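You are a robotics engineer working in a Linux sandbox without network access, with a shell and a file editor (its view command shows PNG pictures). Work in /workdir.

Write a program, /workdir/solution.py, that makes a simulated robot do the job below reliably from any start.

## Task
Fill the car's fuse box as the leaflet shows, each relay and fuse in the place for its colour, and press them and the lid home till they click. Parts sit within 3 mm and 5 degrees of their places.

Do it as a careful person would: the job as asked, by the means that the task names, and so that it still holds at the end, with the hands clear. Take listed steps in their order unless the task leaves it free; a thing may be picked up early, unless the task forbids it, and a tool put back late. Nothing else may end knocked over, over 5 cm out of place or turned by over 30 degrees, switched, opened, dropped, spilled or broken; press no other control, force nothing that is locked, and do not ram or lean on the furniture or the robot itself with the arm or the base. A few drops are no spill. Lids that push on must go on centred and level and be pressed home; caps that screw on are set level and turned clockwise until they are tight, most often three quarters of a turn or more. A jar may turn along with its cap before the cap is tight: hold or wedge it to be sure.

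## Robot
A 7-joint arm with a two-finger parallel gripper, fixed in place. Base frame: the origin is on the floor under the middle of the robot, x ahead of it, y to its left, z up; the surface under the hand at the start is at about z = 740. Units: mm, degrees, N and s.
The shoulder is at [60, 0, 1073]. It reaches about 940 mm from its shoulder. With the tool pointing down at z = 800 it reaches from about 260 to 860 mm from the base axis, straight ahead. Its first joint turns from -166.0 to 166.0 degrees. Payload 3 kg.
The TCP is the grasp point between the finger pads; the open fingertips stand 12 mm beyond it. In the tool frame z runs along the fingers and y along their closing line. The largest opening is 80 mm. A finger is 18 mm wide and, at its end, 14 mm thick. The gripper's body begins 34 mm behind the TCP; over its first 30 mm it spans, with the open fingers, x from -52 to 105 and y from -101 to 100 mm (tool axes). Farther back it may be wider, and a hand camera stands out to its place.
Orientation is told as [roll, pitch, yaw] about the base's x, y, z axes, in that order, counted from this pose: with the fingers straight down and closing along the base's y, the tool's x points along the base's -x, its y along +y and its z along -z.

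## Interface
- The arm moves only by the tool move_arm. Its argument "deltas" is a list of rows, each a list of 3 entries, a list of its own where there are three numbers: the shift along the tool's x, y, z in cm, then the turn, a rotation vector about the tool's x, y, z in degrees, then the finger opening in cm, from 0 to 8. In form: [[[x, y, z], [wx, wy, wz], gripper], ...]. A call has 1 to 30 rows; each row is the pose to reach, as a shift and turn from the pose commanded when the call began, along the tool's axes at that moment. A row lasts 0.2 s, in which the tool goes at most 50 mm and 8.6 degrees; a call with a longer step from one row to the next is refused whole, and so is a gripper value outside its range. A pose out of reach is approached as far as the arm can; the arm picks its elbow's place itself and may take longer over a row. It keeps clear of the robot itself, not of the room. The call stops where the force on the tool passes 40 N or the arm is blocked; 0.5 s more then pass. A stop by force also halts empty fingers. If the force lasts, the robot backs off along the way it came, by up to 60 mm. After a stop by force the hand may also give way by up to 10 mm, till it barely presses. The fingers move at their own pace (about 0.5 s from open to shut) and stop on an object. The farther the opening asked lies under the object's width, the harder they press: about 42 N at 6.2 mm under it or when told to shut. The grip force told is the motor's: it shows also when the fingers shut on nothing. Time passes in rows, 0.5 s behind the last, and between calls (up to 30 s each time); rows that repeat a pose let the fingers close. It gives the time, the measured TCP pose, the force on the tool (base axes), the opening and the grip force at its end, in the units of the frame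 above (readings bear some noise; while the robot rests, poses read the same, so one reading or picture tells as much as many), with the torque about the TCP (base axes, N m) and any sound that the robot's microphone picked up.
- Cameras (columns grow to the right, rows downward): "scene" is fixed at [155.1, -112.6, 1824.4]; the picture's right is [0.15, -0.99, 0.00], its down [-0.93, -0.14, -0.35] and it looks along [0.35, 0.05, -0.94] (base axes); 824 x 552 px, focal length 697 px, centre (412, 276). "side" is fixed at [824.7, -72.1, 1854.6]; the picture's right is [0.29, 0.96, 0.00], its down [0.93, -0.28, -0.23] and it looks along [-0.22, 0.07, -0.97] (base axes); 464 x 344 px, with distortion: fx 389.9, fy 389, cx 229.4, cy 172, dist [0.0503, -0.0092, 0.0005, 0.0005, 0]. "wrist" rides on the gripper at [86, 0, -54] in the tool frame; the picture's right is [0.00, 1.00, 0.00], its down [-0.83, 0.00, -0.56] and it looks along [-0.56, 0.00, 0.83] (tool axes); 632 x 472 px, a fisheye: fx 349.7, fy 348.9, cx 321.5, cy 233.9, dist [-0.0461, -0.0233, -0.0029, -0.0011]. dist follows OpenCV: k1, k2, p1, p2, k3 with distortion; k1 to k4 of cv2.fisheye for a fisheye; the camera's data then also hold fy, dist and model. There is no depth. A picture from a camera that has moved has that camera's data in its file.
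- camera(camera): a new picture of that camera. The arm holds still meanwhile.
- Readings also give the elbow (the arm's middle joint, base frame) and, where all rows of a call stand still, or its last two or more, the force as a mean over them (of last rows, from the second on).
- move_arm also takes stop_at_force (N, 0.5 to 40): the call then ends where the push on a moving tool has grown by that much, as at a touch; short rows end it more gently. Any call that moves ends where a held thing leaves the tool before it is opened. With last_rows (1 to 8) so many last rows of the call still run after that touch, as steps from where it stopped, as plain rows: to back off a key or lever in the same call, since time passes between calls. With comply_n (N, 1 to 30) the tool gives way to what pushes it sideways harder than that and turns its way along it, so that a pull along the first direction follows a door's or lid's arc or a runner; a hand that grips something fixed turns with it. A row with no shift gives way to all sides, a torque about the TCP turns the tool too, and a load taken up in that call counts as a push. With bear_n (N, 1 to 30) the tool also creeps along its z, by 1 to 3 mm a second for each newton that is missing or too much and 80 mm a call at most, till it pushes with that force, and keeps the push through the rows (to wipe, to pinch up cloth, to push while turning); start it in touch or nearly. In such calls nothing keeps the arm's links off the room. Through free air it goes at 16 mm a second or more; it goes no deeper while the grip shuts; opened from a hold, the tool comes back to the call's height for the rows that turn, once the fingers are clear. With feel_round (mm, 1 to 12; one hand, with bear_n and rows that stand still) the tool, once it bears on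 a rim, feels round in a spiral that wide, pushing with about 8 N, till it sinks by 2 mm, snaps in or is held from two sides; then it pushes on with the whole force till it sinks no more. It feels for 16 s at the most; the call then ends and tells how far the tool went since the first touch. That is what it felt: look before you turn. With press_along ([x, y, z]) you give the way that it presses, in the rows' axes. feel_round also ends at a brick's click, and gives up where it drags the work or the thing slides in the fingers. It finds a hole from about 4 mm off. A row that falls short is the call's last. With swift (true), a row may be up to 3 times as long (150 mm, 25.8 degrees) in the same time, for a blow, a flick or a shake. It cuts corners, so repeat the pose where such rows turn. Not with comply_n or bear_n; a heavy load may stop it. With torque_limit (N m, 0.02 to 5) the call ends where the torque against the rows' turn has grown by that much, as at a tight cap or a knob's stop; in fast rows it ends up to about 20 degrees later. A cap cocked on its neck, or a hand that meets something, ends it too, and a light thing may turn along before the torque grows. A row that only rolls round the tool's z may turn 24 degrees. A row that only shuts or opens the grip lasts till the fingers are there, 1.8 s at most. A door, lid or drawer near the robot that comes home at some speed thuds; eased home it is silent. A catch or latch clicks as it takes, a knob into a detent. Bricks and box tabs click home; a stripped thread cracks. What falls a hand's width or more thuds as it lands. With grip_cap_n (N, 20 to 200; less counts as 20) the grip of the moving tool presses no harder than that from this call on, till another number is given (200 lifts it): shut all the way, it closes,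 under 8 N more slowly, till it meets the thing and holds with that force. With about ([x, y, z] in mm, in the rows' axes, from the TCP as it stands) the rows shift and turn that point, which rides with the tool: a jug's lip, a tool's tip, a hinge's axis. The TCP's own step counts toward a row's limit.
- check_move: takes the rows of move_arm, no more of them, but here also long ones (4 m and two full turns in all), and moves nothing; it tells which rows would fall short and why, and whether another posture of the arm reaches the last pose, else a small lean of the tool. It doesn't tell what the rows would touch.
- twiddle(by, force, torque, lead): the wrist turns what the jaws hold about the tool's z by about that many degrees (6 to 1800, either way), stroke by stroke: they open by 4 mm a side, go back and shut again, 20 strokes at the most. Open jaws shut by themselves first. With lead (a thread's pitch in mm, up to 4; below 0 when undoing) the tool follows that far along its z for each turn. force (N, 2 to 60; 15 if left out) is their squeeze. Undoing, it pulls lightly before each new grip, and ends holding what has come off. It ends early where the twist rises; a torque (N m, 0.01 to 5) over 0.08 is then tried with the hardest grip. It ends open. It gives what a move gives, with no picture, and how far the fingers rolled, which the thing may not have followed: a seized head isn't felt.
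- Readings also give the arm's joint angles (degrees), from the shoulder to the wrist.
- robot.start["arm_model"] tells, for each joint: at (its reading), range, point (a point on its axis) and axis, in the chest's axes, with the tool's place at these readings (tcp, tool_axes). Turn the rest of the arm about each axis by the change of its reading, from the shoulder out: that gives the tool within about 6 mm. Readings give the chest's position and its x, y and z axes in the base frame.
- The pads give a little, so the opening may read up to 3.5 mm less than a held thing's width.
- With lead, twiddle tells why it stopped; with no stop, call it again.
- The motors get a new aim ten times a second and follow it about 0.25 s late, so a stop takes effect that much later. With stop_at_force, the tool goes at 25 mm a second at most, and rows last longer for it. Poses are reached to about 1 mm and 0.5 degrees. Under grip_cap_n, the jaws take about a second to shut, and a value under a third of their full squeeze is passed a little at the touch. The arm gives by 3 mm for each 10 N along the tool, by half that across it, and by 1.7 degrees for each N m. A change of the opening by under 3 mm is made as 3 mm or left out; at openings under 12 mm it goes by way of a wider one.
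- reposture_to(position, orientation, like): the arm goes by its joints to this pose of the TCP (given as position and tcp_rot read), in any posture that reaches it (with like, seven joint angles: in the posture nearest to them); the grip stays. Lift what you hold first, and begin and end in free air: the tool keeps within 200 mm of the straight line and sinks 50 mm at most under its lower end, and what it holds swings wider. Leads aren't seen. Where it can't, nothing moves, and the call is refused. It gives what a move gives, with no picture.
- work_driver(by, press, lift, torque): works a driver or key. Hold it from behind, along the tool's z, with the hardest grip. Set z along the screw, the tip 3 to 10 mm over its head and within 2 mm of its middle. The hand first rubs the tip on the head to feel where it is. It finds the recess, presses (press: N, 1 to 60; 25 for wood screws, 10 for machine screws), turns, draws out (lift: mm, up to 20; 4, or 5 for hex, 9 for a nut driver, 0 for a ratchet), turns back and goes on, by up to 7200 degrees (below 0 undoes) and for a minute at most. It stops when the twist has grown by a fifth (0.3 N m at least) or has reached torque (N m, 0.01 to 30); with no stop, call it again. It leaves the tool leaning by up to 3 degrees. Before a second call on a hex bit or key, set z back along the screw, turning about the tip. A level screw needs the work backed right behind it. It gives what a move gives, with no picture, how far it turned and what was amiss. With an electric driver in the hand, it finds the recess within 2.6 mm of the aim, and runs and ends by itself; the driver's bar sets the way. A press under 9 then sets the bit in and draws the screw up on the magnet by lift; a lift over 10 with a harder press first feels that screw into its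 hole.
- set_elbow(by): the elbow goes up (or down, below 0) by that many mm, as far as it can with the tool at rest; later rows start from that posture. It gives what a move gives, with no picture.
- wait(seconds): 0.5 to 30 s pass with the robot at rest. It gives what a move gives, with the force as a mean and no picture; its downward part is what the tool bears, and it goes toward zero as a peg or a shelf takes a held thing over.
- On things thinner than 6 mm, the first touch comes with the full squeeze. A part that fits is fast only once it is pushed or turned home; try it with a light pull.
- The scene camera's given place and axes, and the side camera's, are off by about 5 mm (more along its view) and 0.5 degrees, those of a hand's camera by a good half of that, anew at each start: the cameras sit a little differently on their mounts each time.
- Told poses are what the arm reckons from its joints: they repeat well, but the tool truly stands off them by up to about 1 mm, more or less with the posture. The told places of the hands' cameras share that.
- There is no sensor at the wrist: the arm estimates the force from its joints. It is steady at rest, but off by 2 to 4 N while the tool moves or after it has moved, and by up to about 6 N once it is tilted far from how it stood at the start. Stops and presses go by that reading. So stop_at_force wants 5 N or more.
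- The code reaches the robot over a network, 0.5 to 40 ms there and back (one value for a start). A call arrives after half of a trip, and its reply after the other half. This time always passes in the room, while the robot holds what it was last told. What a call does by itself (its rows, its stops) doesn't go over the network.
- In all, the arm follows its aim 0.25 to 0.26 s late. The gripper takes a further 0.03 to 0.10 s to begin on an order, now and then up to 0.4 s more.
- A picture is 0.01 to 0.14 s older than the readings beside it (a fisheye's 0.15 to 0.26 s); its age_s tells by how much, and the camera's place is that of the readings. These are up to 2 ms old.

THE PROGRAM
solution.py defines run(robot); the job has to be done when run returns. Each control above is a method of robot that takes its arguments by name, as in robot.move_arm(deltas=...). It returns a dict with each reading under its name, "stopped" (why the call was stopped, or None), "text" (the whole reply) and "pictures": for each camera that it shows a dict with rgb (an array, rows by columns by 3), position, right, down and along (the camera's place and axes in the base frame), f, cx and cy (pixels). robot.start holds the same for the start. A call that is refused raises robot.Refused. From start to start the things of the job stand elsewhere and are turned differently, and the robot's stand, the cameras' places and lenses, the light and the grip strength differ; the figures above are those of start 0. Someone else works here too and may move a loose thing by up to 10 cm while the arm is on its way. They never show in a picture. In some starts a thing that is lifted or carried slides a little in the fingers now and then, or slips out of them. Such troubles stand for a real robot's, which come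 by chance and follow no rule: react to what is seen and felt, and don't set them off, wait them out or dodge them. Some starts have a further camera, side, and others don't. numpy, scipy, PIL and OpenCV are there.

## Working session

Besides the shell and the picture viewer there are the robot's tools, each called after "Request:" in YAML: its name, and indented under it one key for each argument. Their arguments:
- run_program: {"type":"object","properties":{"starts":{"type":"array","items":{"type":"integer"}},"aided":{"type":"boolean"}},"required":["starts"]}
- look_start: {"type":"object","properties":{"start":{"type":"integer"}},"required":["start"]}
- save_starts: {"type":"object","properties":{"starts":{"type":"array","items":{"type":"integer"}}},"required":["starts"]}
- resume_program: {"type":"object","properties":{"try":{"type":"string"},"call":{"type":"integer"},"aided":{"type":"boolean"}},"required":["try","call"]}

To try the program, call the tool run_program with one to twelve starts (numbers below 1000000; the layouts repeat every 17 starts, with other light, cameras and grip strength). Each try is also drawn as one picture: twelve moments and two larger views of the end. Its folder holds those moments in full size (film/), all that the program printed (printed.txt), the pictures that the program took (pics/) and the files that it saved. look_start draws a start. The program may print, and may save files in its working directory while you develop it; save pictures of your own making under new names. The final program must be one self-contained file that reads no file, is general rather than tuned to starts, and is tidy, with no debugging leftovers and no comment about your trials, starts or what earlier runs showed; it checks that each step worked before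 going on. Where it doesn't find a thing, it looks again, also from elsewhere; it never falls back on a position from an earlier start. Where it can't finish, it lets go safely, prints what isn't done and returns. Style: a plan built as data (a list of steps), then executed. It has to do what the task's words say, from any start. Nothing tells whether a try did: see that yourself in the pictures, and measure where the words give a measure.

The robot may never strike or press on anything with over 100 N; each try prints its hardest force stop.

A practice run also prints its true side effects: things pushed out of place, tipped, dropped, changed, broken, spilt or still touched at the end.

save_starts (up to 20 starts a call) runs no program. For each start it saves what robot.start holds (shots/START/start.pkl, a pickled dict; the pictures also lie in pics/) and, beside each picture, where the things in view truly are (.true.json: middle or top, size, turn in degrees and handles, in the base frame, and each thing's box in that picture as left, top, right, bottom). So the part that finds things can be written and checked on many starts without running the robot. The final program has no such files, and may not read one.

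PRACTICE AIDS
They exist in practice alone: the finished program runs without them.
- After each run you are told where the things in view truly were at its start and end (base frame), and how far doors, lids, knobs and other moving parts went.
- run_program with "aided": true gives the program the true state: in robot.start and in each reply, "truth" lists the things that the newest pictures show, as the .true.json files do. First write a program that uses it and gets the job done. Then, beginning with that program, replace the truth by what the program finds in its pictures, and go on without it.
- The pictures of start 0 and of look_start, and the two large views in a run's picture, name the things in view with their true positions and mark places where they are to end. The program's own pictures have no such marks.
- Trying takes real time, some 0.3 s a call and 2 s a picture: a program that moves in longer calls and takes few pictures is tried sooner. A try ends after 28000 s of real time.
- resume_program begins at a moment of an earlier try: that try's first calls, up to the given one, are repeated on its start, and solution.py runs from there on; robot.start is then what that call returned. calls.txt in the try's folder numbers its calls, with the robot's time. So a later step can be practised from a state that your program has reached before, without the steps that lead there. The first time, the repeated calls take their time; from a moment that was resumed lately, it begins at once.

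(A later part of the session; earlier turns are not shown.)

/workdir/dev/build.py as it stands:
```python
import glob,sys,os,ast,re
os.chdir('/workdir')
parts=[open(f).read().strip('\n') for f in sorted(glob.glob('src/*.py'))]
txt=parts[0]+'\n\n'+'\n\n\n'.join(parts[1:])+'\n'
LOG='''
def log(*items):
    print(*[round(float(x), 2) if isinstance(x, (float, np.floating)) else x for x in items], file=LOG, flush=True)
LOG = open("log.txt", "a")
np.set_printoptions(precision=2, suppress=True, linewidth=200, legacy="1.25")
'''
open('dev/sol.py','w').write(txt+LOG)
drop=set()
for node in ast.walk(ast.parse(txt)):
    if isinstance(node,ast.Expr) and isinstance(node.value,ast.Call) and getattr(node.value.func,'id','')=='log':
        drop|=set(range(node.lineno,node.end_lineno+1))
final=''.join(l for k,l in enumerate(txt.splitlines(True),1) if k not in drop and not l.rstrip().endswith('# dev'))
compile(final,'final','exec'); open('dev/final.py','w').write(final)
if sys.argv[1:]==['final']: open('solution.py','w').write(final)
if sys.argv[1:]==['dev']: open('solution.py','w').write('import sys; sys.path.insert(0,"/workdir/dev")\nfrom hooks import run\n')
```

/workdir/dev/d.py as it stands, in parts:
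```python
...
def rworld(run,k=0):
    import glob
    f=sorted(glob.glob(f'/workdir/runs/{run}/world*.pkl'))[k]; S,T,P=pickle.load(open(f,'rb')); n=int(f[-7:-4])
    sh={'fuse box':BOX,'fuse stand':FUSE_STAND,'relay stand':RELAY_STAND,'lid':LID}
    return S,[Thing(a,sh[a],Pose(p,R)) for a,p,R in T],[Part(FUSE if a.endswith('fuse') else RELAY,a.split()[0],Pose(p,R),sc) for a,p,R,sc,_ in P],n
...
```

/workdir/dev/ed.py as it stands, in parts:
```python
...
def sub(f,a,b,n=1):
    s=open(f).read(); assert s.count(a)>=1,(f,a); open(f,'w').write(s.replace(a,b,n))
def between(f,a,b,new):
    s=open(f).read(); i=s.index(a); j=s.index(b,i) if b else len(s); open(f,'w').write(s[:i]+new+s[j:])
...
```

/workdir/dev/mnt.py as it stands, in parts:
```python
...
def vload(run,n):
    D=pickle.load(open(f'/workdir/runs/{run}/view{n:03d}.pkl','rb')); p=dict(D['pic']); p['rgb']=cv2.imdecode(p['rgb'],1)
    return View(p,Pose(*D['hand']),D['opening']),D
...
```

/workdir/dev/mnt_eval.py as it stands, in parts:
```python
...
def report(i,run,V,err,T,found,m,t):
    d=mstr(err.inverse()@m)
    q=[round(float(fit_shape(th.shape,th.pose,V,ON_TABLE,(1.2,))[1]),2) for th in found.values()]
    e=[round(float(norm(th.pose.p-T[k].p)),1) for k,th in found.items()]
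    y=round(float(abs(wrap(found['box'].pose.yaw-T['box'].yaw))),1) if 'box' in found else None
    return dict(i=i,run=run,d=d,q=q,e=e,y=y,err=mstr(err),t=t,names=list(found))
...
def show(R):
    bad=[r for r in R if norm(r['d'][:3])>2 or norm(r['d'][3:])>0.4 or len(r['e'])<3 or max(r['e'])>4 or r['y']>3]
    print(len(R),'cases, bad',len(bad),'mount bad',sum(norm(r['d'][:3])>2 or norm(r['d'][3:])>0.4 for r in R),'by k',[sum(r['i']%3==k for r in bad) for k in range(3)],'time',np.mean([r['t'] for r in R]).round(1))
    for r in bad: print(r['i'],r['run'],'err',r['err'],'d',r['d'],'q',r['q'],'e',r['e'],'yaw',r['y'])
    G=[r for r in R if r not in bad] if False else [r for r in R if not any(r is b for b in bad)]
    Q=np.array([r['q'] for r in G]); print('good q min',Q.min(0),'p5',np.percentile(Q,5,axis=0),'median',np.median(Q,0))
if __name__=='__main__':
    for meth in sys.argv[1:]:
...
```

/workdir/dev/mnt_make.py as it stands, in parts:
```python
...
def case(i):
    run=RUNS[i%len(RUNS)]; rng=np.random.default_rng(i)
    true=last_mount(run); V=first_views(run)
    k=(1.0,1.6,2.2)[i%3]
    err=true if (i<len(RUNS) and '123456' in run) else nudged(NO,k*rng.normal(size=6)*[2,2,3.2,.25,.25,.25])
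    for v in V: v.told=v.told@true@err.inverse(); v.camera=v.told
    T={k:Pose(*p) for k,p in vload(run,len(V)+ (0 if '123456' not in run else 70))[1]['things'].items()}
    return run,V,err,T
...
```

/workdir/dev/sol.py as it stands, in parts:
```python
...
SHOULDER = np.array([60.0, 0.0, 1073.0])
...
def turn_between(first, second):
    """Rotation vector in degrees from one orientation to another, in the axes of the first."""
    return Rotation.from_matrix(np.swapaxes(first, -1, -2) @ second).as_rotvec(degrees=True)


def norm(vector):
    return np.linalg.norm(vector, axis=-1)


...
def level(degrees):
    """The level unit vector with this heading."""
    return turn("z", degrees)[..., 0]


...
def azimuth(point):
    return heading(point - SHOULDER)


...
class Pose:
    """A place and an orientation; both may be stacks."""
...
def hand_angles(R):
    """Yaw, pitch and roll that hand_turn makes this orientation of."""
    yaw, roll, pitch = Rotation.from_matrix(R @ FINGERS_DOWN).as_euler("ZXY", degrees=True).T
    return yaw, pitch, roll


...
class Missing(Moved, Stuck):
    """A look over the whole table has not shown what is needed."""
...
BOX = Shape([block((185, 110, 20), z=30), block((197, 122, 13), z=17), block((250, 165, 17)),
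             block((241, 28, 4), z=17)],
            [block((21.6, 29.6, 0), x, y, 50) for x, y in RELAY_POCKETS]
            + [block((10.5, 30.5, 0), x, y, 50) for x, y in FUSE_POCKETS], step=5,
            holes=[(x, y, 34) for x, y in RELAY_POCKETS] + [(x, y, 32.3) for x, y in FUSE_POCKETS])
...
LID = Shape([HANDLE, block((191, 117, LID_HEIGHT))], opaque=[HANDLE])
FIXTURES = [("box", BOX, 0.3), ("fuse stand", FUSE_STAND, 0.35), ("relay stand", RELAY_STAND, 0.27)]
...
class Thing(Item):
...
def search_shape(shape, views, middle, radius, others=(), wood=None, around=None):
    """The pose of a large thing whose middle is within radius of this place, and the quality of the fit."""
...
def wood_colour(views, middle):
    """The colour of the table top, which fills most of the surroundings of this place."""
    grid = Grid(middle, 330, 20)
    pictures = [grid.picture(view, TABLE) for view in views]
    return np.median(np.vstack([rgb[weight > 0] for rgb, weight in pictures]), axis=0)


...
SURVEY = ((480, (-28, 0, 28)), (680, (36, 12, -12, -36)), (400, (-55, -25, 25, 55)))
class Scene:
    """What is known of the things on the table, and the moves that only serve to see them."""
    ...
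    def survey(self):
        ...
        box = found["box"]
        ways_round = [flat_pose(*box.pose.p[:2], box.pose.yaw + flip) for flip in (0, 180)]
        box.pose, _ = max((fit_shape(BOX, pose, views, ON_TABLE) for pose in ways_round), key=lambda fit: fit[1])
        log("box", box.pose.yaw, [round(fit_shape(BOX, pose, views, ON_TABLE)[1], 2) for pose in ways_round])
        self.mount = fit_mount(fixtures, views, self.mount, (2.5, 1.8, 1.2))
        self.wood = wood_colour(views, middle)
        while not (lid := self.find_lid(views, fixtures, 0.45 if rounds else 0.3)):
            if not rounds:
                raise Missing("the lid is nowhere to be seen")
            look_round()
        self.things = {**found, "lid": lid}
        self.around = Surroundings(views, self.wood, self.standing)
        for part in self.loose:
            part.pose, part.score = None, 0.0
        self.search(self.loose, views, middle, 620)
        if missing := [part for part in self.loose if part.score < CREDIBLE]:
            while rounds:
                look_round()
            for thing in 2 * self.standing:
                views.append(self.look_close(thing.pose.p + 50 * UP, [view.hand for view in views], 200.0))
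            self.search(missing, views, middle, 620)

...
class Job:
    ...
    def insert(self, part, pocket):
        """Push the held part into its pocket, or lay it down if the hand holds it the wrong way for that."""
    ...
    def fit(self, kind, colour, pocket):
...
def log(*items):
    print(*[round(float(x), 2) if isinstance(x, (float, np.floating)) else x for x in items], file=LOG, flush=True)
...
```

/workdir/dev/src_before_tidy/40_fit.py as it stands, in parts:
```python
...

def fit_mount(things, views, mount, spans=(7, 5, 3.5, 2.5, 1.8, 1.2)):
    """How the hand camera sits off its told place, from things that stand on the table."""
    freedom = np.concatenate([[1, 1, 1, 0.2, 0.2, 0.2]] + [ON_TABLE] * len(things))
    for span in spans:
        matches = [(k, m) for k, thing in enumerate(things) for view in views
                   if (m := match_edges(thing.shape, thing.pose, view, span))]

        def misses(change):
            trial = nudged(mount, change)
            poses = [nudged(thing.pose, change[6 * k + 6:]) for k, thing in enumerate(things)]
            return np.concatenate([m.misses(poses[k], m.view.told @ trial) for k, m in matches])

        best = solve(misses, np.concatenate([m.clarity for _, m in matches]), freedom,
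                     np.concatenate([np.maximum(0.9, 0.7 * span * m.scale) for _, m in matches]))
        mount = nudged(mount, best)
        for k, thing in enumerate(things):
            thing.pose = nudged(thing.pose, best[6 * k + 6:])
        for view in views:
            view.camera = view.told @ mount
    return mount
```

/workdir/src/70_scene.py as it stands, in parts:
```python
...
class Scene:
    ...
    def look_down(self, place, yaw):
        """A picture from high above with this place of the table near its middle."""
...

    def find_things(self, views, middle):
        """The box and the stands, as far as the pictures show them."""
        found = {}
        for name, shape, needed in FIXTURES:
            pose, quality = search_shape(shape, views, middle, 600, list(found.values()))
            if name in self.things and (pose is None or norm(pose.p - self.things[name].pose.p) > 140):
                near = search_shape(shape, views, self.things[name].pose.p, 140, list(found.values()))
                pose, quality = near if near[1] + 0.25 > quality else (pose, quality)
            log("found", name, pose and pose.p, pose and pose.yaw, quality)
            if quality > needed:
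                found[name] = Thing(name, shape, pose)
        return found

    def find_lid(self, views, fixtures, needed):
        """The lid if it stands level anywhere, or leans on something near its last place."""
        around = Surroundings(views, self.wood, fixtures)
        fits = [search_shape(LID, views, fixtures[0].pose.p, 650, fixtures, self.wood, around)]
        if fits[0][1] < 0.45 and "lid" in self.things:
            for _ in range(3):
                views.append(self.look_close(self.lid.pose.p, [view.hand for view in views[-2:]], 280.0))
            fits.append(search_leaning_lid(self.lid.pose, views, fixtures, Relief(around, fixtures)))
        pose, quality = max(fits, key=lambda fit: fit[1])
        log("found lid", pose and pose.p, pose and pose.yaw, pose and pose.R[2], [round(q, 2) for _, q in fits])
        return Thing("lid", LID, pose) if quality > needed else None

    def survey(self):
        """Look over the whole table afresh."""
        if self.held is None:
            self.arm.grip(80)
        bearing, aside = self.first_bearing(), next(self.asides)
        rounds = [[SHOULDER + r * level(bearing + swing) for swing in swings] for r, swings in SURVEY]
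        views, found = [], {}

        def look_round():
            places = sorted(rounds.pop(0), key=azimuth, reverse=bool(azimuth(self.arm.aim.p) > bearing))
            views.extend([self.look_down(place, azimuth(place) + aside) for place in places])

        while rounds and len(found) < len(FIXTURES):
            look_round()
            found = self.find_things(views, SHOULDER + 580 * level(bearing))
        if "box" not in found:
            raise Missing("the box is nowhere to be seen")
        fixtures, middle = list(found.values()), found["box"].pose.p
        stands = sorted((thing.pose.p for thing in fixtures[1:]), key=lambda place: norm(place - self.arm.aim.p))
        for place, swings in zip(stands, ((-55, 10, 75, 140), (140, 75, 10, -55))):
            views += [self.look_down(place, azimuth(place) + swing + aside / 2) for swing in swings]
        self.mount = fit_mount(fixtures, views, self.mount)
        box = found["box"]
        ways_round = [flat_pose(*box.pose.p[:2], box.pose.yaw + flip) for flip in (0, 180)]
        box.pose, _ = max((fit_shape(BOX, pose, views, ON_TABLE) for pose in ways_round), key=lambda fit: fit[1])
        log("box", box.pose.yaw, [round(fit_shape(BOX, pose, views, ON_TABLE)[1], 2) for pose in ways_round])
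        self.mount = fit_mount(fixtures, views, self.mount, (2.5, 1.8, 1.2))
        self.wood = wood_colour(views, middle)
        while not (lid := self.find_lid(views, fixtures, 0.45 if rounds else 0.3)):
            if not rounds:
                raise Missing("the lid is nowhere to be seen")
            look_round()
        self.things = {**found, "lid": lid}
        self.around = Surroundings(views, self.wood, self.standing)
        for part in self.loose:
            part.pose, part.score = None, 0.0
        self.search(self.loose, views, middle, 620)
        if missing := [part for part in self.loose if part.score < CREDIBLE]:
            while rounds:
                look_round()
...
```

```bash
cd /workdir; cp -r src dev/src_039; cat dev/ed.py; cat dev/hooks.py; python3 - <<'EOF'
import re
p='src/70_scene.py'; s=open(p).read()
old=s[s.index('    def find_things(self, views, middle):'):s.index('    def find_lid(self')]
new='''    def find_things(self, views, middle):
        """The box and the stands, as far as the pictures show them, and the quality of the worst fit."""
        found, worst = {}, 1.0
        for name, shape, needed in FIXTURES:
            pose, quality = search_shape(shape, views, middle, 600, list(found.values()))
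            if name in self.things and (pose is None or norm(pose.p - self.things[name].pose.p) > 140):
                near = search_shape(shape, views, self.things[name].pose.p, 140, list(found.values()))
                pose, quality = near if near[1] + 0.25 > quality else (pose, quality)
            log("found", name, pose and pose.p, pose and pose.yaw, quality)
            worst = min(worst, quality)
            if quality > needed:
                found[name] = Thing(name, shape, pose)
        if "box" not in found:
            return {}, 0.0
        return found, worst

'''
s=s.replace(old,new)
old=s[s.index('        while rounds and len(found) < len(FIXTURES):'):s.index('        self.wood = wood_colour(views, middle)')]
new='''        while rounds and len(found) < len(FIXTURES):
            look_round()
            found, _ = self.find_things(views, ahead)
        stands = sorted((thing.pose.p for thing in list(found.values())[1:]), key=lambda p: norm(p - self.arm.aim.p))
        for place, swings in zip(stands, ((-55, 10, 75, 140), (140, 75, 10, -55))):
            views += [self.look_down(place, azimuth(place) + swing + aside / 2) for swing in swings]
        for attempt in range(3):
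            if found:
                self.mount = fit_mount(list(found.values()), views, self.mount)
            if attempt and rounds:
                look_round()
            found, worst = self.find_things(views, ahead)
            if worst > 0.52:
                break
        if not found:
            raise Missing("the box is nowhere to be seen")
        fixtures, middle = list(found.values()), found["box"].pose.p
        self.mount = fit_mount(fixtures, views, self.mount, (3.5, 2.5, 1.8, 1.2))
        log("mount", self.mount.p, turn_between(np.eye(3), self.mount.R), worst)
'''
s=s.replace(old,new)
s=s.replace('''        views, found = [], {}

        def look_round''','''        ahead, views, found = SHOULDER + 580 * level(bearing), [], {}

        def look_round''')
open(p,'w').write(s)
p='src/40_fit.py'; s=open(p).read()
s=s.replace('spans=(7, 5, 3.5, 2.5, 1.8, 1.2)','spans=(16, 13, 10, 8, 6, 5, 3.5, 2.5, 1.8, 1.2)')
open(p,'w').write(s)
EOF
diff -r dev/src_039 src; grep -l "found box" runs/0[3-5]*/log.txt | while read f; do n=$(grep -c "^box " $f); [ $n -gt 1 ] && echo $f $n; done
```

```text
import os; os.chdir('/workdir')
def sub(f,a,b,n=1):
    s=open(f).read(); assert s.count(a)>=1,(f,a); open(f,'w').write(s.replace(a,b,n))
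def between(f,a,b,new):
    s=open(f).read(); i=s.index(a); j=s.index(b,i) if b else len(s); open(f,'w').write(s[:i]+new+s[j:])
G,A,C,F,T,P,V,R,L,S,J=['src/'+n+'.py' for n in '10_geometry 20_arm 30_camera 40_fit 45_things 50_parts 55_survey 60_space 65_plans 70_scene 80_job'.split()]
import sys,pickle; sys.path.insert(0,'/workdir/dev')
import sol
from sol import *
VIEWS=[]
_look=Scene.look
def look(self):
    v=_look(self); P=lambda p:None if p is None else (p.p,p.R)
    n=len(VIEWS); VIEWS.append(n)
    log('view',n,self.arm.pose.p,np.array(hand_angles(self.arm.pose.R)).round(),'t',self.arm.reading['t'],'elbow',round(self.arm.elbow_drift),'q',np.round(self.arm.reading['joint angles']).astype(int),posture(self.arm.pose).angles[2:].round())
    pickle.dump(dict(pic=dict(rgb=cv2.imencode('.png',v.rgb)[1],position=v.told.p,right=v.told.R[:,0],down=v.told.R[:,1],along=v.told.R[:,2],f=v.focal[0],fy=v.focal[1],cx=v.centre[0],cy=v.centre[1],dist=v.fisheye,model='fisheye'),
        truth=self.arm.robot.truth,hand=P(v.hand),opening=v.opening,mount=P(self.mount),wood=self.wood,held=self.held and self.held.name,in_hand=P(self.in_hand),
        things={k:P(t.pose) for k,t in self.things.items()},parts=[(p.name,P(p.pose)) for p in self.parts]),open(f'view{n:03d}.pkl','wb'))
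    return v
Scene.look=look
def allparts(): return [Part(RELAY,c) for c in 'white black blue black green'.split()]+[Part(FUSE,c) for c in 'blue orange yellow green yellow red green orange'.split()]
_survey=Scene.survey
def survey(self):
    _survey(self); P=lambda p:None if p is None else (p.p,p.R)
    pickle.dump((self.around,[({'box':'fuse box'}.get(k,k),)+P(t.pose) for k,t in self.things.items()],[(p.name,p.pose.p,p.pose.R,p.score,0) for p in self.parts if p.pose]),open(f'world{len(VIEWS):03d}.pkl','wb'))
Scene.survey=survey

class Proxy:
    def __init__(s,r): s.r=r; s.truth=None
    def __getattr__(s,k): return getattr(s.r,k)
    def camera(s,**k):
        o=s.r.camera(**k); s.truth=o.get('truth'); return o
def run(robot): sol.run(Proxy(robot))
exec(open('/workdir/dev/mode.py').read())
diff -r dev/src_039/40_fit.py src/40_fit.py
138c138
< def fit_mount(things, views, mount, spans=(7, 5, 3.5, 2.5, 1.8, 1.2)):
---
> def fit_mount(things, views, mount, spans=(16, 13, 10, 8, 6, 5, 3.5, 2.5, 1.8, 1.2)):
diff -r dev/src_039/70_scene.py src/70_scene.py
133,134c133,134
<         """The box and the stands, as far as the pictures show them."""
<         found = {}
---
>         """The box and the stands, as far as the pictures show them, and the quality of the worst fit."""
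>         found, worst = {}, 1.0
140a141
>             worst = min(worst, quality)
143c144,146
<         return found
---
>         if "box" not in found:
>             return {}, 0.0
>         return found, worst
163c166
<         views, found = [], {}
---
>         ahead, views, found = SHOULDER + 580 * level(bearing), [], {}
171,175c174,175
<             found = self.find_things(views, SHOULDER + 580 * level(bearing))
<         if "box" not in found:
<             raise Missing("the box is nowhere to be seen")
<         fixtures, middle = list(found.values()), found["box"].pose.p
<         stands = sorted((thing.pose.p for thing in fixtures[1:]), key=lambda place: norm(place - self.arm.aim.p))
---
>             found, _ = self.find_things(views, ahead)
>         stands = sorted((thing.pose.p for thing in list(found.values())[1:]), key=lambda p: norm(p - self.arm.aim.p))
178,183c178,190
<         self.mount = fit_mount(fixtures, views, self.mount)
<         box = found["box"]
<         ways_round = [flat_pose(*box.pose.p[:2], box.pose.yaw + flip) for flip in (0, 180)]
<         box.pose, _ = max((fit_shape(BOX, pose, views, ON_TABLE) for pose in ways_round), key=lambda fit: fit[1])
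<         log("box", box.pose.yaw, [round(fit_shape(BOX, pose, views, ON_TABLE)[1], 2) for pose in ways_round])
<         self.mount = fit_mount(fixtures, views, self.mount, (2.5, 1.8, 1.2))
---
>         for attempt in range(3):
>             if found:
>                 self.mount = fit_mount(list(found.values()), views, self.mount)
>             if attempt and rounds:
>                 look_round()
>             found, worst = self.find_things(views, ahead)
>             if worst > 0.52:
>                 break
>         if not found:
>             raise Missing("the box is nowhere to be seen")
>         fixtures, middle = list(found.values()), found["box"].pose.p
>         self.mount = fit_mount(fixtures, views, self.mount, (3.5, 2.5, 1.8, 1.2))
>         log("mount", self.mount.p, turn_between(np.eye(3), self.mount.R), worst)
runs/031_start17/log.txt 3
runs/031_start18/log.txt 21
runs/031_start19/log.txt 23
runs/031_start20/log.txt 22
runs/032_start17/log.txt 2
runs/032_start18/log.txt 2
runs/032_start19/log.txt 2
runs/032_start20/log.txt 2
runs/032_start22/log.txt 2
runs/032_start23/log.txt 2
runs/032_start24/log.txt 2
runs/032_start25/log.txt 2
runs/032_start26/log.txt 2
runs/032_start27/log.txt 2
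runs/032_start28/log.txt 2
runs/032_start29/log.txt 2
runs/033_start17/log.txt 5
runs/033_start18/log.txt 5
runs/033_start20/log.txt 3
runs/033_start24/log.txt 4
runs/033_start27/log.txt 3
runs/033_start30/log.txt 28
runs/034_start1002/log.txt 2
runs/035_start1007/log.txt 7
runs/035_start1008/log.txt 2
runs/035_start1011/log.txt 2
runs/035_start1013/log.txt 2
runs/036_start1007/log.txt 7
runs/036_start21/log.txt 33
runs/037_start1007/log.txt 2
runs/053_start123456/log.txt 2
```

```bash
cd /workdir; for f in runs/034_start1002 runs/035_start1008 runs/035_start1011 runs/035_start1013 runs/037_start1007 runs/053_start123456 runs/033_start24; do echo == $f; grep -E "^(found|box )" $f/log.txt | cut -c1-120; done
```

```text
== runs/034_start1002
found box [661.92 -34.73 740.  ] -174.23 0.36
found fuse stand [666.58 184.61 740.  ] 89.72 0.53
found relay stand [ 683.26 -366.19  740.  ] -90.23 0.51
box -172.98 [0.73, 0.58]
found lid [ 720.87 -364.3   747.87] 90.03 [-0.  0.  1.] [0.66]
found box [661.74 -34.06 740.  ] -172.93 0.72
found fuse stand [665.81 180.93 740.  ] 89.97 0.81
found relay stand [ 681.48 -364.6   740.  ] -89.99 0.77
box -172.98 [0.74, 0.61]
found lid [ 710.87 -336.27  747.87] 89.77 [-0.  0.  1.] [0.63]
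== runs/035_start1008
found box [412.25 509.3  740.  ] 134.94 0.35
found fuse stand [237.51 697.61 740.  ] 135.55 0.54
found relay stand [628.96 327.57 740.  ] -44.58 0.46
box -44.97 [0.57, 0.71]
found lid [660.84 357.77 747.54] 134.96 [-0.  0.  1.] [0.61]
found box [413.4  513.17 740.  ] -45.01 0.64
found fuse stand [224.39 692.48 740.  ] 131.51 0.76
found relay stand [632.5 329.7 740. ] -44.98 0.85
box -44.96 [0.62, 0.57]
found lid [252.03 351.18 740.34] 120.29 [-0.01 -0.    1.  ] [0.65]
== runs/035_start1011
found box [602.23 -74.62 740.  ] -89.58 0.47
found fuse stand [610.96 184.75 740.  ] 90.26 0.64
found relay stand [ 628.99 -357.21  740.  ] -89.91 0.57
box -89.98 [0.73, 0.56]
found lid [ 670.24 -364.19  747.71] 90.0 [-0. -0.  1.] [0.63]
found box [605.17 -78.94 740.  ] -90.0 0.64
found fuse stand [652.77 184.59 740.  ] 79.35 0.74
found relay stand [ 630.45 -364.15  740.  ] -89.97 0.86
box -90.0 [0.61, 0.55]
found lid [ 375.17 -248.49  739.43] 89.8 [ 0. -0.  1.] [0.6]
== runs/035_start1013
found box [ 599.34 -131.89  740.  ] -89.51 0.38
found fuse stand [608.05  76.37 740.  ] 90.58 0.34
found relay stand [ 626.69 -414.39  740.  ] -89.5 0.53
found box [ 599.31 -131.21  740.  ] -89.69 0.33
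found fuse stand [609.   124.74 740.  ] 89.28 0.3
found relay stand [ 624.27 -414.72  740.  ] -89.58 0.36
found box [ 599.41 -130.98  740.  ] -89.62 0.31
found fuse stand [611.45 125.22 740.  ] 90.64 0.37
found relay stand [ 625.55 -414.67  740.  ] -90.21 0.33
box -89.99 [0.66, 0.51]
found lid [ 716.64 -488.68  745.64] 15.75 [-0.03  0.05  1.  ] [0.56]
found box [ 604.95 -130.21  740.  ] -90.02 0.58
found fuse stand [628.43 127.79 740.  ] 94.7 0.62
found relay stand [ 630.06 -415.43  740.  ] -89.99 0.79
box -89.99 [0.57, 0.49]
found lid [ 373.34 -218.05  739.99] 91.67 [-0.01  0.01  1.  ] [0.55]
== runs/037_start1007
found box [458.17 526.26 740.  ] -117.36 0.63
found fuse stand [307.23 700.75 740.  ] 135.07 0.67
found relay stand [702.16 327.43 740.  ] -44.94 0.7
box -117.31 [0.73, 0.59]
found lid [809.79 354.24 746.4 ] 159.73 [0.04 0.05 1.  ] [0.63]
found box [459.21 529.45 740.  ] -117.3 0.74
found fuse stand [308.42 710.14 740.  ] 134.86 0.79
found relay stand [704.02 330.15 740.  ] -44.99 0.8
box -117.32 [0.75, 0.62]
found lid [404.65 240.77 740.02] 135.15 [-0. -0.  1.] [0.61]
== runs/053_start123456
found box [578.03 392.24 740.  ] -138.58 0.37
found fuse stand [391.95 631.5  740.  ] 134.15 0.53
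found relay stand [779.72 239.56 740.  ] -47.62 0.49
box 41.04 [0.37, 0.38]
found lid [819.39 268.73 745.38] 133.25 [-0.01 -0.02  1.  ] [0.31]
found lid [818.39 268.31 744.78] 132.14 [-0.01 -0.01  1.  ] [0.42]
found lid [817.95 268.16 745.24] 131.96 [-0.01 -0.01  1.  ] [0.42]
found box [581.45 392.6  740.  ] 41.22 0.53
found fuse stand [392.69 640.82 740.  ] 133.81 0.72
found relay stand [788.43 241.76 740.  ] -48.04 0.65
box 41.12 [0.72, 0.59]
found lid [261.82 375.11 740.12] 134.8 [-0.  0.  1.] [0.66]
== runs/033_start24
found box [661.11  65.68 740.  ] -90.15 0.56
found fuse stand [611.74 328.74 740.  ] 90.28 0.61
found relay stand [ 627.05 -215.25  740.  ] -89.76 0.57
box -90.24 [0.74, 0.6]
found lid [ 698.09 -313.1   744.84] 50.34 [0.01 0.06 1.  ] [0.66]
found box [664.85  67.12 740.  ] -90.2 0.6
found fuse stand [614.74 331.2  740.  ] 90.07 0.72
found relay stand [ 630.13 -214.22  740.  ] -89.97 0.76
box -90.18 [0.59, 0.49]
found lid [665.35  67.34 772.35] 89.88 [-0. -0.  1.] [0.27, 0.58]
found box [664.89  67.1  740.  ] -90.28 0.69
found fuse stand [615.27 332.33 740.  ] 90.28 0.8
found relay stand [ 629.84 -213.75  740.  ] -90.01 0.84
box -90.22 [0.68, 0.59]
found lid [370.79 254.49 739.91] 106.05 [ 0. -0.  1.] [0.62]
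found box [665.    67.44 740.  ] -90.21 0.56
found fuse stand [614.55 332.14 740.  ] 90.69 0.78
found relay stand [ 630.33 -213.68  740.  ] -89.95 0.89
box -90.21 [0.54, 0.5]
found lid [672.53  70.61 788.41] 91.24 [-0.09  0.16  0.98] [0.25, 0.59]
```

```bash
cd /workdir; cp dev/src_039/70_scene.py src/70_scene.py; grep -n "FIXTURES\|Thing(" src/*.py | cut -c1-170; python3 - <<'EOF'
import sys; sys.path.insert(0,'/workdir/dev')
from ed import *
between(S,'    def find_things(self, views, middle):','    def find_lid(self','''    def look_round(self, places, aside):
        """Pictures of these places from above, beginning at the nearer end of the row."""
        backward = bool(azimuth(self.arm.aim.p) > azimuth(np.mean(places, axis=0)))
        places = sorted(places, key=azimuth, reverse=backward)
        return [self.look_down(place, azimuth(place) + aside) for place in places]

    def fit_fixtures(self, views, middle):
        """The best fits of the box and the stands with their qualities, and those of them that are credible."""
        fits, found = {}, {}
        for name, shape, needed in FIXTURES:
            pose, quality = search_shape(shape, views, middle, 600, list(found.values()))
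            if name in self.things and (pose is None or norm(pose.p - self.things[name].pose.p) > 140):
                near = search_shape(shape, views, self.things[name].pose.p, 140, list(found.values()))
                pose, quality = near if near[1] + 0.25 > quality else (pose, quality)
            log("found", name, pose and pose.p, pose and pose.yaw, quality)
            fits[thing := Thing(name, shape, pose)] = quality
            if quality > needed:
                found[name] = thing
        return fits, found

    def find_fixtures(self, views, rounds, middle, aside):
        """Find the box and the stands and fit the camera's mount on them by turns, until they all fit well."""
        circled, swings = [], cycle(((-55, 10, 75, 140), (140, 75, 10, -55)))
        for wider in (True, False, True, True, False):
            if wider:
                views += self.look_round(rounds.pop(0), aside)
            fits, found = self.fit_fixtures(views, middle)
            stands = [thing.pose.p for thing in found.values()
                      if thing.shape is not BOX and all(norm(thing.pose.p - place) > 160 for place in circled)]
            for place in sorted(stands, key=lambda place: norm(place - self.arm.aim.p)):
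                views += [self.look_down(place, azimuth(place) + swing + aside / 2) for swing in next(swings)]
            circled += stands
            if likely := [thing for thing, quality in fits.items() if quality > 0.24]:
                self.mount = fit_mount(likely, views, self.mount)
            log("mount", self.mount.p, turn_between(np.eye(3), self.mount.R), len(views))
            if not stands and min(fits.values()) > 0.5:
                break
        if "box" not in found:
            raise Missing("the box is nowhere to be seen")
        return found

''')
between(S,'        views, found = [], {}\n\n        def look_round','        self.wood = wood_colour(views, middle)','''        views = []
        found = self.find_fixtures(views, rounds, SHOULDER + 580 * level(bearing), aside)
        fixtures, middle = list(found.values()), found["box"].pose.p
''')
sub(S,'''                raise Missing("the lid is nowhere to be seen")
            look_round()''','''                raise Missing("the lid is nowhere to be seen")
            views += self.look_round(rounds.pop(0), aside)''')
sub(S,'''            while rounds:
                look_round()''','''            for places in rounds:
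                views += self.look_round(places, aside)''')
EOF
python3 dev/build.py; sed -n 120,215p src/70_scene.py
cat > dev/mnt_eval3.py <<'EOF'
from mnt_eval import *
import sol, types
class Fake(Scene):
    "replays recorded views; further looks repeat recorded ones"
    def __init__(s,V):
        Scene.__init__(s,types.SimpleNamespace(aim=V[0].hand),[]); s.V=list(V); s.n=0; s.extra=0
    def look_down(s,place,yaw):
        s.n+=1
        if s.n>len(s.V): s.extra+=1
        v=copy(s.V[(s.n-1)%len(s.V)]); v.camera=v.told@s.mount; return v
def one3(i):
    run,V,err,T=case(i)
    if len(V)!=11 or not T: return None
    sc=Fake(V); b=azimuth(V[1].hand.p); t=time.process_time(); views=[]
    rounds=[[SHOULDER+r*level(b+s) for s in sw] for r,sw in SURVEY]
    try: found=sc.find_fixtures(views,rounds,SHOULDER+580*level(b),0)
    except Missing as e: print(i,e); return None
    r=report(i,run,views,err,T,found,sc.mount,time.process_time()-t); r['n']=sc.n; return r
if __name__=='__main__':
    ids=[int(x) for x in sys.argv[1:]] or range(120)
    with Pool(2) as p: R=[r for r in p.map(one3,ids,1) if r]
    show(R); print('more views',[(r['i'],r['n']) for r in R if r['n']!=11]); pickle.dump(R,open('/workdir/data/mnt_new.pkl','wb'))
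EOF
cd dev; export OMP_NUM_THREADS=1 OPENBLAS_NUM_THREADS=1; (time python3 mnt_eval3.py) > /tmp/mnt3.txt 2>&1; cat /tmp/mnt3.txt
```

```text
< truncated: earlier output is in /tmp/bash_jobs.1000/c15f0b705a0a/stdout >
ose.yaw, quality)
            fits[thing := Thing(name, shape, pose)] = quality
            if quality > needed:
                found[name] = thing
        return fits, found

    def find_fixtures(self, views, rounds, middle, aside):
        """Find the box and the stands and fit the camera's mount on them by turns, until they all fit well."""
        circled, swings = [], cycle(((-55, 10, 75, 140), (140, 75, 10, -55)))
        for wider in (True, False, True, True, False):
            if wider:
                views += self.look_round(rounds.pop(0), aside)
            fits, found = self.fit_fixtures(views, middle)
            stands = [thing.pose.p for thing in found.values()
                      if thing.shape is not BOX and all(norm(thing.pose.p - place) > 160 for place in circled)]
            for place in sorted(stands, key=lambda place: norm(place - self.arm.aim.p)):
                views += [self.look_down(place, azimuth(place) + swing + aside / 2) for swing in next(swings)]
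            circled += stands
            if likely := [thing for thing, quality in fits.items() if quality > 0.24]:
                self.mount = fit_mount(likely, views, self.mount)
            log("mount", self.mount.p, turn_between(np.eye(3), self.mount.R), len(views))
            if not stands and min(fits.values()) > 0.5:
                break
        if "box" not in found:
            raise Missing("the box is nowhere to be seen")
        return found

    def find_lid(self, views, fixtures, needed):
        """The lid if it stands level anywhere, or leans on something near its last place."""
        around = Surroundings(views, self.wood, fixtures)
        fits = [search_shape(LID, views, fixtures[0].pose.p, 650, fixtures, self.wood, around)]
        if fits[0][1] < 0.45 and "lid" in self.things:
            for _ in range(3):
                views.append(self.look_close(self.lid.pose.p, [view.hand for view in views[-2:]], 280.0))
            fits.append(search_leaning_lid(self.lid.pose, views, fixtures, Relief(around, fixtures)))
        pose, quality = max(fits, key=lambda fit: fit[1])
        log("found lid", pose and pose.p, pose and pose.yaw, pose and pose.R[2], [round(q, 2) for _, q in fits])
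        return Thing("lid", LID, pose) if quality > needed else None

    def survey(self):
        """Look over the whole table afresh."""
        if self.held is None:
            self.arm.grip(80)
        bearing, aside = self.first_bearing(), next(self.asides)
        rounds = [[SHOULDER + r * level(bearing + swing) for swing in swings] for r, swings in SURVEY]
        views = []
        found = self.find_fixtures(views, rounds, SHOULDER + 580 * level(bearing), aside)
        fixtures, middle = list(found.values()), found["box"].pose.p
        self.wood = wood_colour(views, middle)
        while not (lid := self.find_lid(views, fixtures, 0.45 if rounds else 0.3)):
            if not rounds:
                raise Missing("the lid is nowhere to be seen")
            views += self.look_round(rounds.pop(0), aside)
        self.things = {**found, "lid": lid}
        self.around = Surroundings(views, self.wood, self.standing)
        for part in self.loose:
            part.pose, part.score = None, 0.0
        self.search(self.loose, views, middle, 620)
        if missing := [part for part in self.loose if part.score < CREDIBLE]:
            for places in rounds:
                views += self.look_round(places, aside)
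            for thing in 2 * self.standing:
                views.append(self.look_close(thing.pose.p + 50 * UP, [view.hand for view in views], 200.0))
            self.search(missing, views, middle, 620)

    def search(self, wanted, views, middle, radius):
        """Find these parts in the pictures, and look closer at those that stay in doubt."""
        for closer in (True, True, False):
            known = [part for part in self.parts if part.pose is not None and part not in wanted + [self.held]]
            for part in wanted:
Still running in the background as job /tmp/bash_jobs.1000/c15f0b705a0a (pid 13266).
```

```bash
cat /tmp/mnt3.txt
```

```text
116 cases, bad 0 mount bad 0 by k [0, 0, 0] time 10.2
good q min [0.64 0.61 0.63] p5 [0.64 0.63 0.65] median [0.72 0.7  0.71]
more views [(7, 19), (8, 15), (26, 19), (35, 19), (47, 15), (55, 15), (56, 19), (92, 19), (97, 15), (107, 15), (113, 19), (116, 19)]

real	10m30.222s
user	20m11.191s
sys	0m19.922s
```

```bash
cd /workdir/dev; cat mode.py; cat > mnt_eval4.py <<'EOF'
from mnt_eval3 import *
def jobs():
    for run in ['034_start1002','035_start1007','035_start1008','035_start1011','035_start1013','033_start17','033_start18','033_start20','033_start24','033_start27','037_start1007']:
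        for f in sorted(glob.glob(f'/workdir/runs/{run}/world*.pkl'))[1:4]: yield run,int(f[-7:-4])
def one4(a):
    run,n=a; V=[]
    for j in range(n-1,max(-1,n-45),-1):
        v,D=vload(run,j)
        if abs(v.hand.p[2]-1030)<45 and abs(hand_angles(v.hand.R)[1])<3: V.insert(0,v); last=D
        elif V: break
    if len(V)<11: return run,n,'few',len(V)
    try: nx=vload(run,n)[1]
    except Exception: return run,n,'end'
    m=Pose(*nx['mount']); sh={k:s for k,s,_ in FIXTURES+[('lid',LID,0)]}
    sc=Fake(V[:11]); sc.mount=Pose(*last['mount']); sc.things={k:Thing(k,sh[k],Pose(*p)) for k,p in last['things'].items()}
    b=azimuth(V[1].hand.p); views=[]
    found=sc.find_fixtures(views,[[SHOULDER+r*level(b+s) for s in sw] for r,sw in SURVEY],SHOULDER+580*level(b),0)
    T={k:Pose(*p) for k,p in nx['things'].items()}
    r=report(0,run,views,m,T,found,sc.mount,0); return run,n,sc.n,r['d'],r['q'],r['e'],r['y']
if __name__=='__main__':
    with Pool(2) as p:
        for r in p.imap(one4,list(jobs())): print(*r)
EOF
export OMP_NUM_THREADS=1 OPENBLAS_NUM_THREADS=1; time python3 mnt_eval4.py
```

```text
034_start1002 26 11 [ 0.  0.  0.  0. -0.  0.] [0.74, 0.74, 0.71] [0.0, 0.0, 0.0] 0.0
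035_start1007 102 15 [ 0.68  0.67  0.04  0.04  0.01 -0.05] [0.58, 0.81] [0.8, 0.9] 0.0
035_start1007 215 few 8
035_start1007 237 15 [ 0.51  0.77  0.07  0.01 -0.01 -0.03] [0.57, 0.78] [0.9, 1.0] 0.0
035_start1008 115 11 [ 0.  0. -0.  0.  0.  0.] [0.62, 0.7, 0.8] [0.0, 0.0, 0.0] 0.0
035_start1011 108 11 [-0. -0.  0.  0.  0. -0.] [0.61, 0.71, 0.82] [0.0, 0.0, 0.0] 0.0
035_start1013 95 11 [ 0.01  0.01 -0.    0.   -0.   -0.  ] [0.57, 0.61, 0.76] [0.0, 0.0, 0.0] 0.0
033_start17 28 few 1
033_start17 55 11 [-0. -0.  0.  0.  0.  0.] [0.7, 0.7, 0.74] [0.0, 0.0, 0.0] 0.0
033_start17 142 11 [ 0.  0. -0.  0. -0.  0.] [0.62, 0.71, 0.81] [0.0, 0.0, 0.0] 0.0
033_start18 45 few 8
033_start18 180 11 [ 0. -0.  0. -0. -0. -0.] [0.64, 0.71, 0.84] [0.0, 0.0, 0.0] 0.0
033_start18 254 few 1
033_start20 99 11 [-0.14  0.04 -0.03  0.01  0.02  0.01] [0.65, 0.69, 0.8] [0.0, 0.1, 0.0] 0.0
033_start20 189 few 1
033_start24 28 11 [-0.   -0.01 -0.   -0.    0.   -0.  ] [0.59, 0.67, 0.73] [0.0, 0.0, 0.0] 0.0
033_start24 179 11 [-0.  0. -0.  0.  0.  0.] [0.68, 0.72, 0.85] [0.0, 0.0, 0.0] 0.0
033_start24 244 11 [-0.    0.01  0.    0.    0.   -0.  ] [0.54, 0.72, 0.81] [0.0, 0.0, 0.0] 0.0
033_start27 30 19 [-0.02 -0.02 -0.05 -0.   -0.    0.  ] [0.48, 0.58, 0.69] [0.0, 0.0, 0.0] 0.0
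033_start27 194 19 [-0.03  0.07 -0.02  0.01  0.   -0.  ] [0.46, 0.6, 0.72] [0.0, 0.0, 0.0] 0.0
037_start1007 33 11 [-0.  0. -0.  0.  0.  0.] [0.75, 0.71, 0.76] [0.0, 0.0, 0.0] 0.0
real	2m14.677s
user	4m5.244s
sys	0m4.718s
```

```bash
cd /workdir; python3 dev/build.py dev; cat solution.py; cat dev/sum.sh; cat dev/check_end.py
```

```text
import sys; sys.path.insert(0,"/workdir/dev")
from hooks import run
#!/bin/bash
for f in /workdir/runs/$1/log.txt; do echo "--- $(basename $(dirname $f)) views $(grep -c '^view' $f) elbow-calls $(grep -c '^elbow' $f) drags $(grep -c '^drag' $f) lays $(grep -c '^lay' $f)"; awk '/^view/{v=$2} /^!!!!!|^reach|^put down/{print v": "$0}' $f | sed 's/  */ /g; s/!!!!! //' | cut -c1-${2:-110} | head -${3:-14}; done
import numpy as np
# box x y yaw | fuses (listing order) x y | relays x y | lid x y
D={
1017:"400 -439 -149|451 -381 324 -456 379 -424 343 -445 415 -402 361 -434 397 -413 433 -392|475 -432 387 -484 416 -467 446 -449 358 -501|400 -439",
1018:"556 428 125|617 381 533 502 569 451 581 433 593 416 557 468 546 485 605 399|568 354 548 382 530 410 510 438 491 466|556 428",
1019:"661 -35 -173|731 -3 710 -5 689 -8 606 -18 648 -13 627 -15 668 -10 585 -20|732 -59 699 -63 665 -67 631 -71 597 -75|661 -35",
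1020:"605 20 -90|581 93 580 72 581 51 581 30 580 9 581 -12 581 -33 580 -54|637 88 637 54 637 20 637 -14 637 -48|605 20",
1021:"491 397 26|436 343 568 407 474 361 493 371 511 380 530 389 549 399 455 352|416 395 508 440 477 426 447 410 538 455|491 397",
1022:"578 398 41|538 331 554 345 569 359 585 373 601 387 617 400 633 414 649 428|505 377 582 444 557 422 531 399 608 466|578 398",
1023:"605 -130 -90|581 -56 581 -203 581 -98 581 -119 581 -140 581 -161 581 -182 581 -77|637 -62 637 -164 637 -130 637 -96 637 -198|605 -130",
1024:"459 528 -117|471 605 462 586 433 530 442 549 452 567 423 511 414 493 404 474|519 574 472 484 488 514 503 544 457 453|459 528",
1025:"414 512 -45|345 548 449 443 404 488 389 503 374 518 419 473 434 458 360 533|388 583 461 511 436 535 412 559 484 487|414 512",
1026:"603 415 -64|550 471 614 339 568 433 577 414 586 395 595 376 604 357 559 452|603 490 647 398 632 429 617 459 662 368|603 415",
1027:"665 66 -90|641 140 641 119 641 98 641 77 641 56 641 35 640 14 640 -7|697 134 696 32 697 66 698 100 697 -2|665 66",
1028:"605 -80 -90|580 -6 580 -153 580 -48 580 -132 581 -90 580 -111 581 -69 581 -27|636 -12 637 -114 636 -80 636 -46 636 -148|605 -80",
1029:"484 513 -45|415 547 519 443 475 488 460 503 445 518 490 473 505 458 430 532|459 584 483 559 507 535 531 511 555 487|484 513",
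1030:"605 -130 -90|581 -56 581 -203 581 -140 581 -119 581 -98 581 -161 581 -182 581 -77|637 -62 637 -164 637 -130 637 -96 637 -198|605 -130",
1031:"605 -15 0|531 -38 552 -39 615 -39 594 -39 573 -39 636 -39 657 -39 678 -39|537 17 639 17 605 17 571 17 673 17|605 -15",
1032:"484 442 -45|415 477 430 462 475 417 504 388 445 447 489 402 460 432 519 373|459 513 483 488 507 465 531 440 555 416|484 442",
1033:"484 442 -45|415 477 519 373 475 417 504 388 445 447 489 402 460 432 430 462|459 513 483 489 507 464 531 440 555 416|484 442",
}
F=["blue","orange","yellow","green","yellow","red","green","orange"];R=["white","black","blue","black","green"]
for s,t in D.items():
    b,f,r,l=[np.array(x.split(),float) for x in t.split("|")]
    a=np.radians(b[2]);M=np.array([[np.cos(a),-np.sin(a)],[np.sin(a),np.cos(a)]])
    worst=0;ok=True
    for pts,cols,pk in((f,F,[(21*(k-3.5),-24) for k in range(8)]),(r,R,[(34*(k-2),32) for k in range(5)])):
        q=(pts.reshape(-1,2)-b[:2])@M;d=np.linalg.norm(q[:,None]-np.array(pk),axis=2);j=d.argmin(1)
        ok&=len(set(j))==len(cols) and all(cols[i]==cols[k] for i,k in enumerate(j));worst=max(worst,d.min(1).max())
    print(s,"colours right" if ok else "WRONG","worst %.1f mm"%worst,"lid off %.1f"%np.linalg.norm(l-b[:2]))
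```

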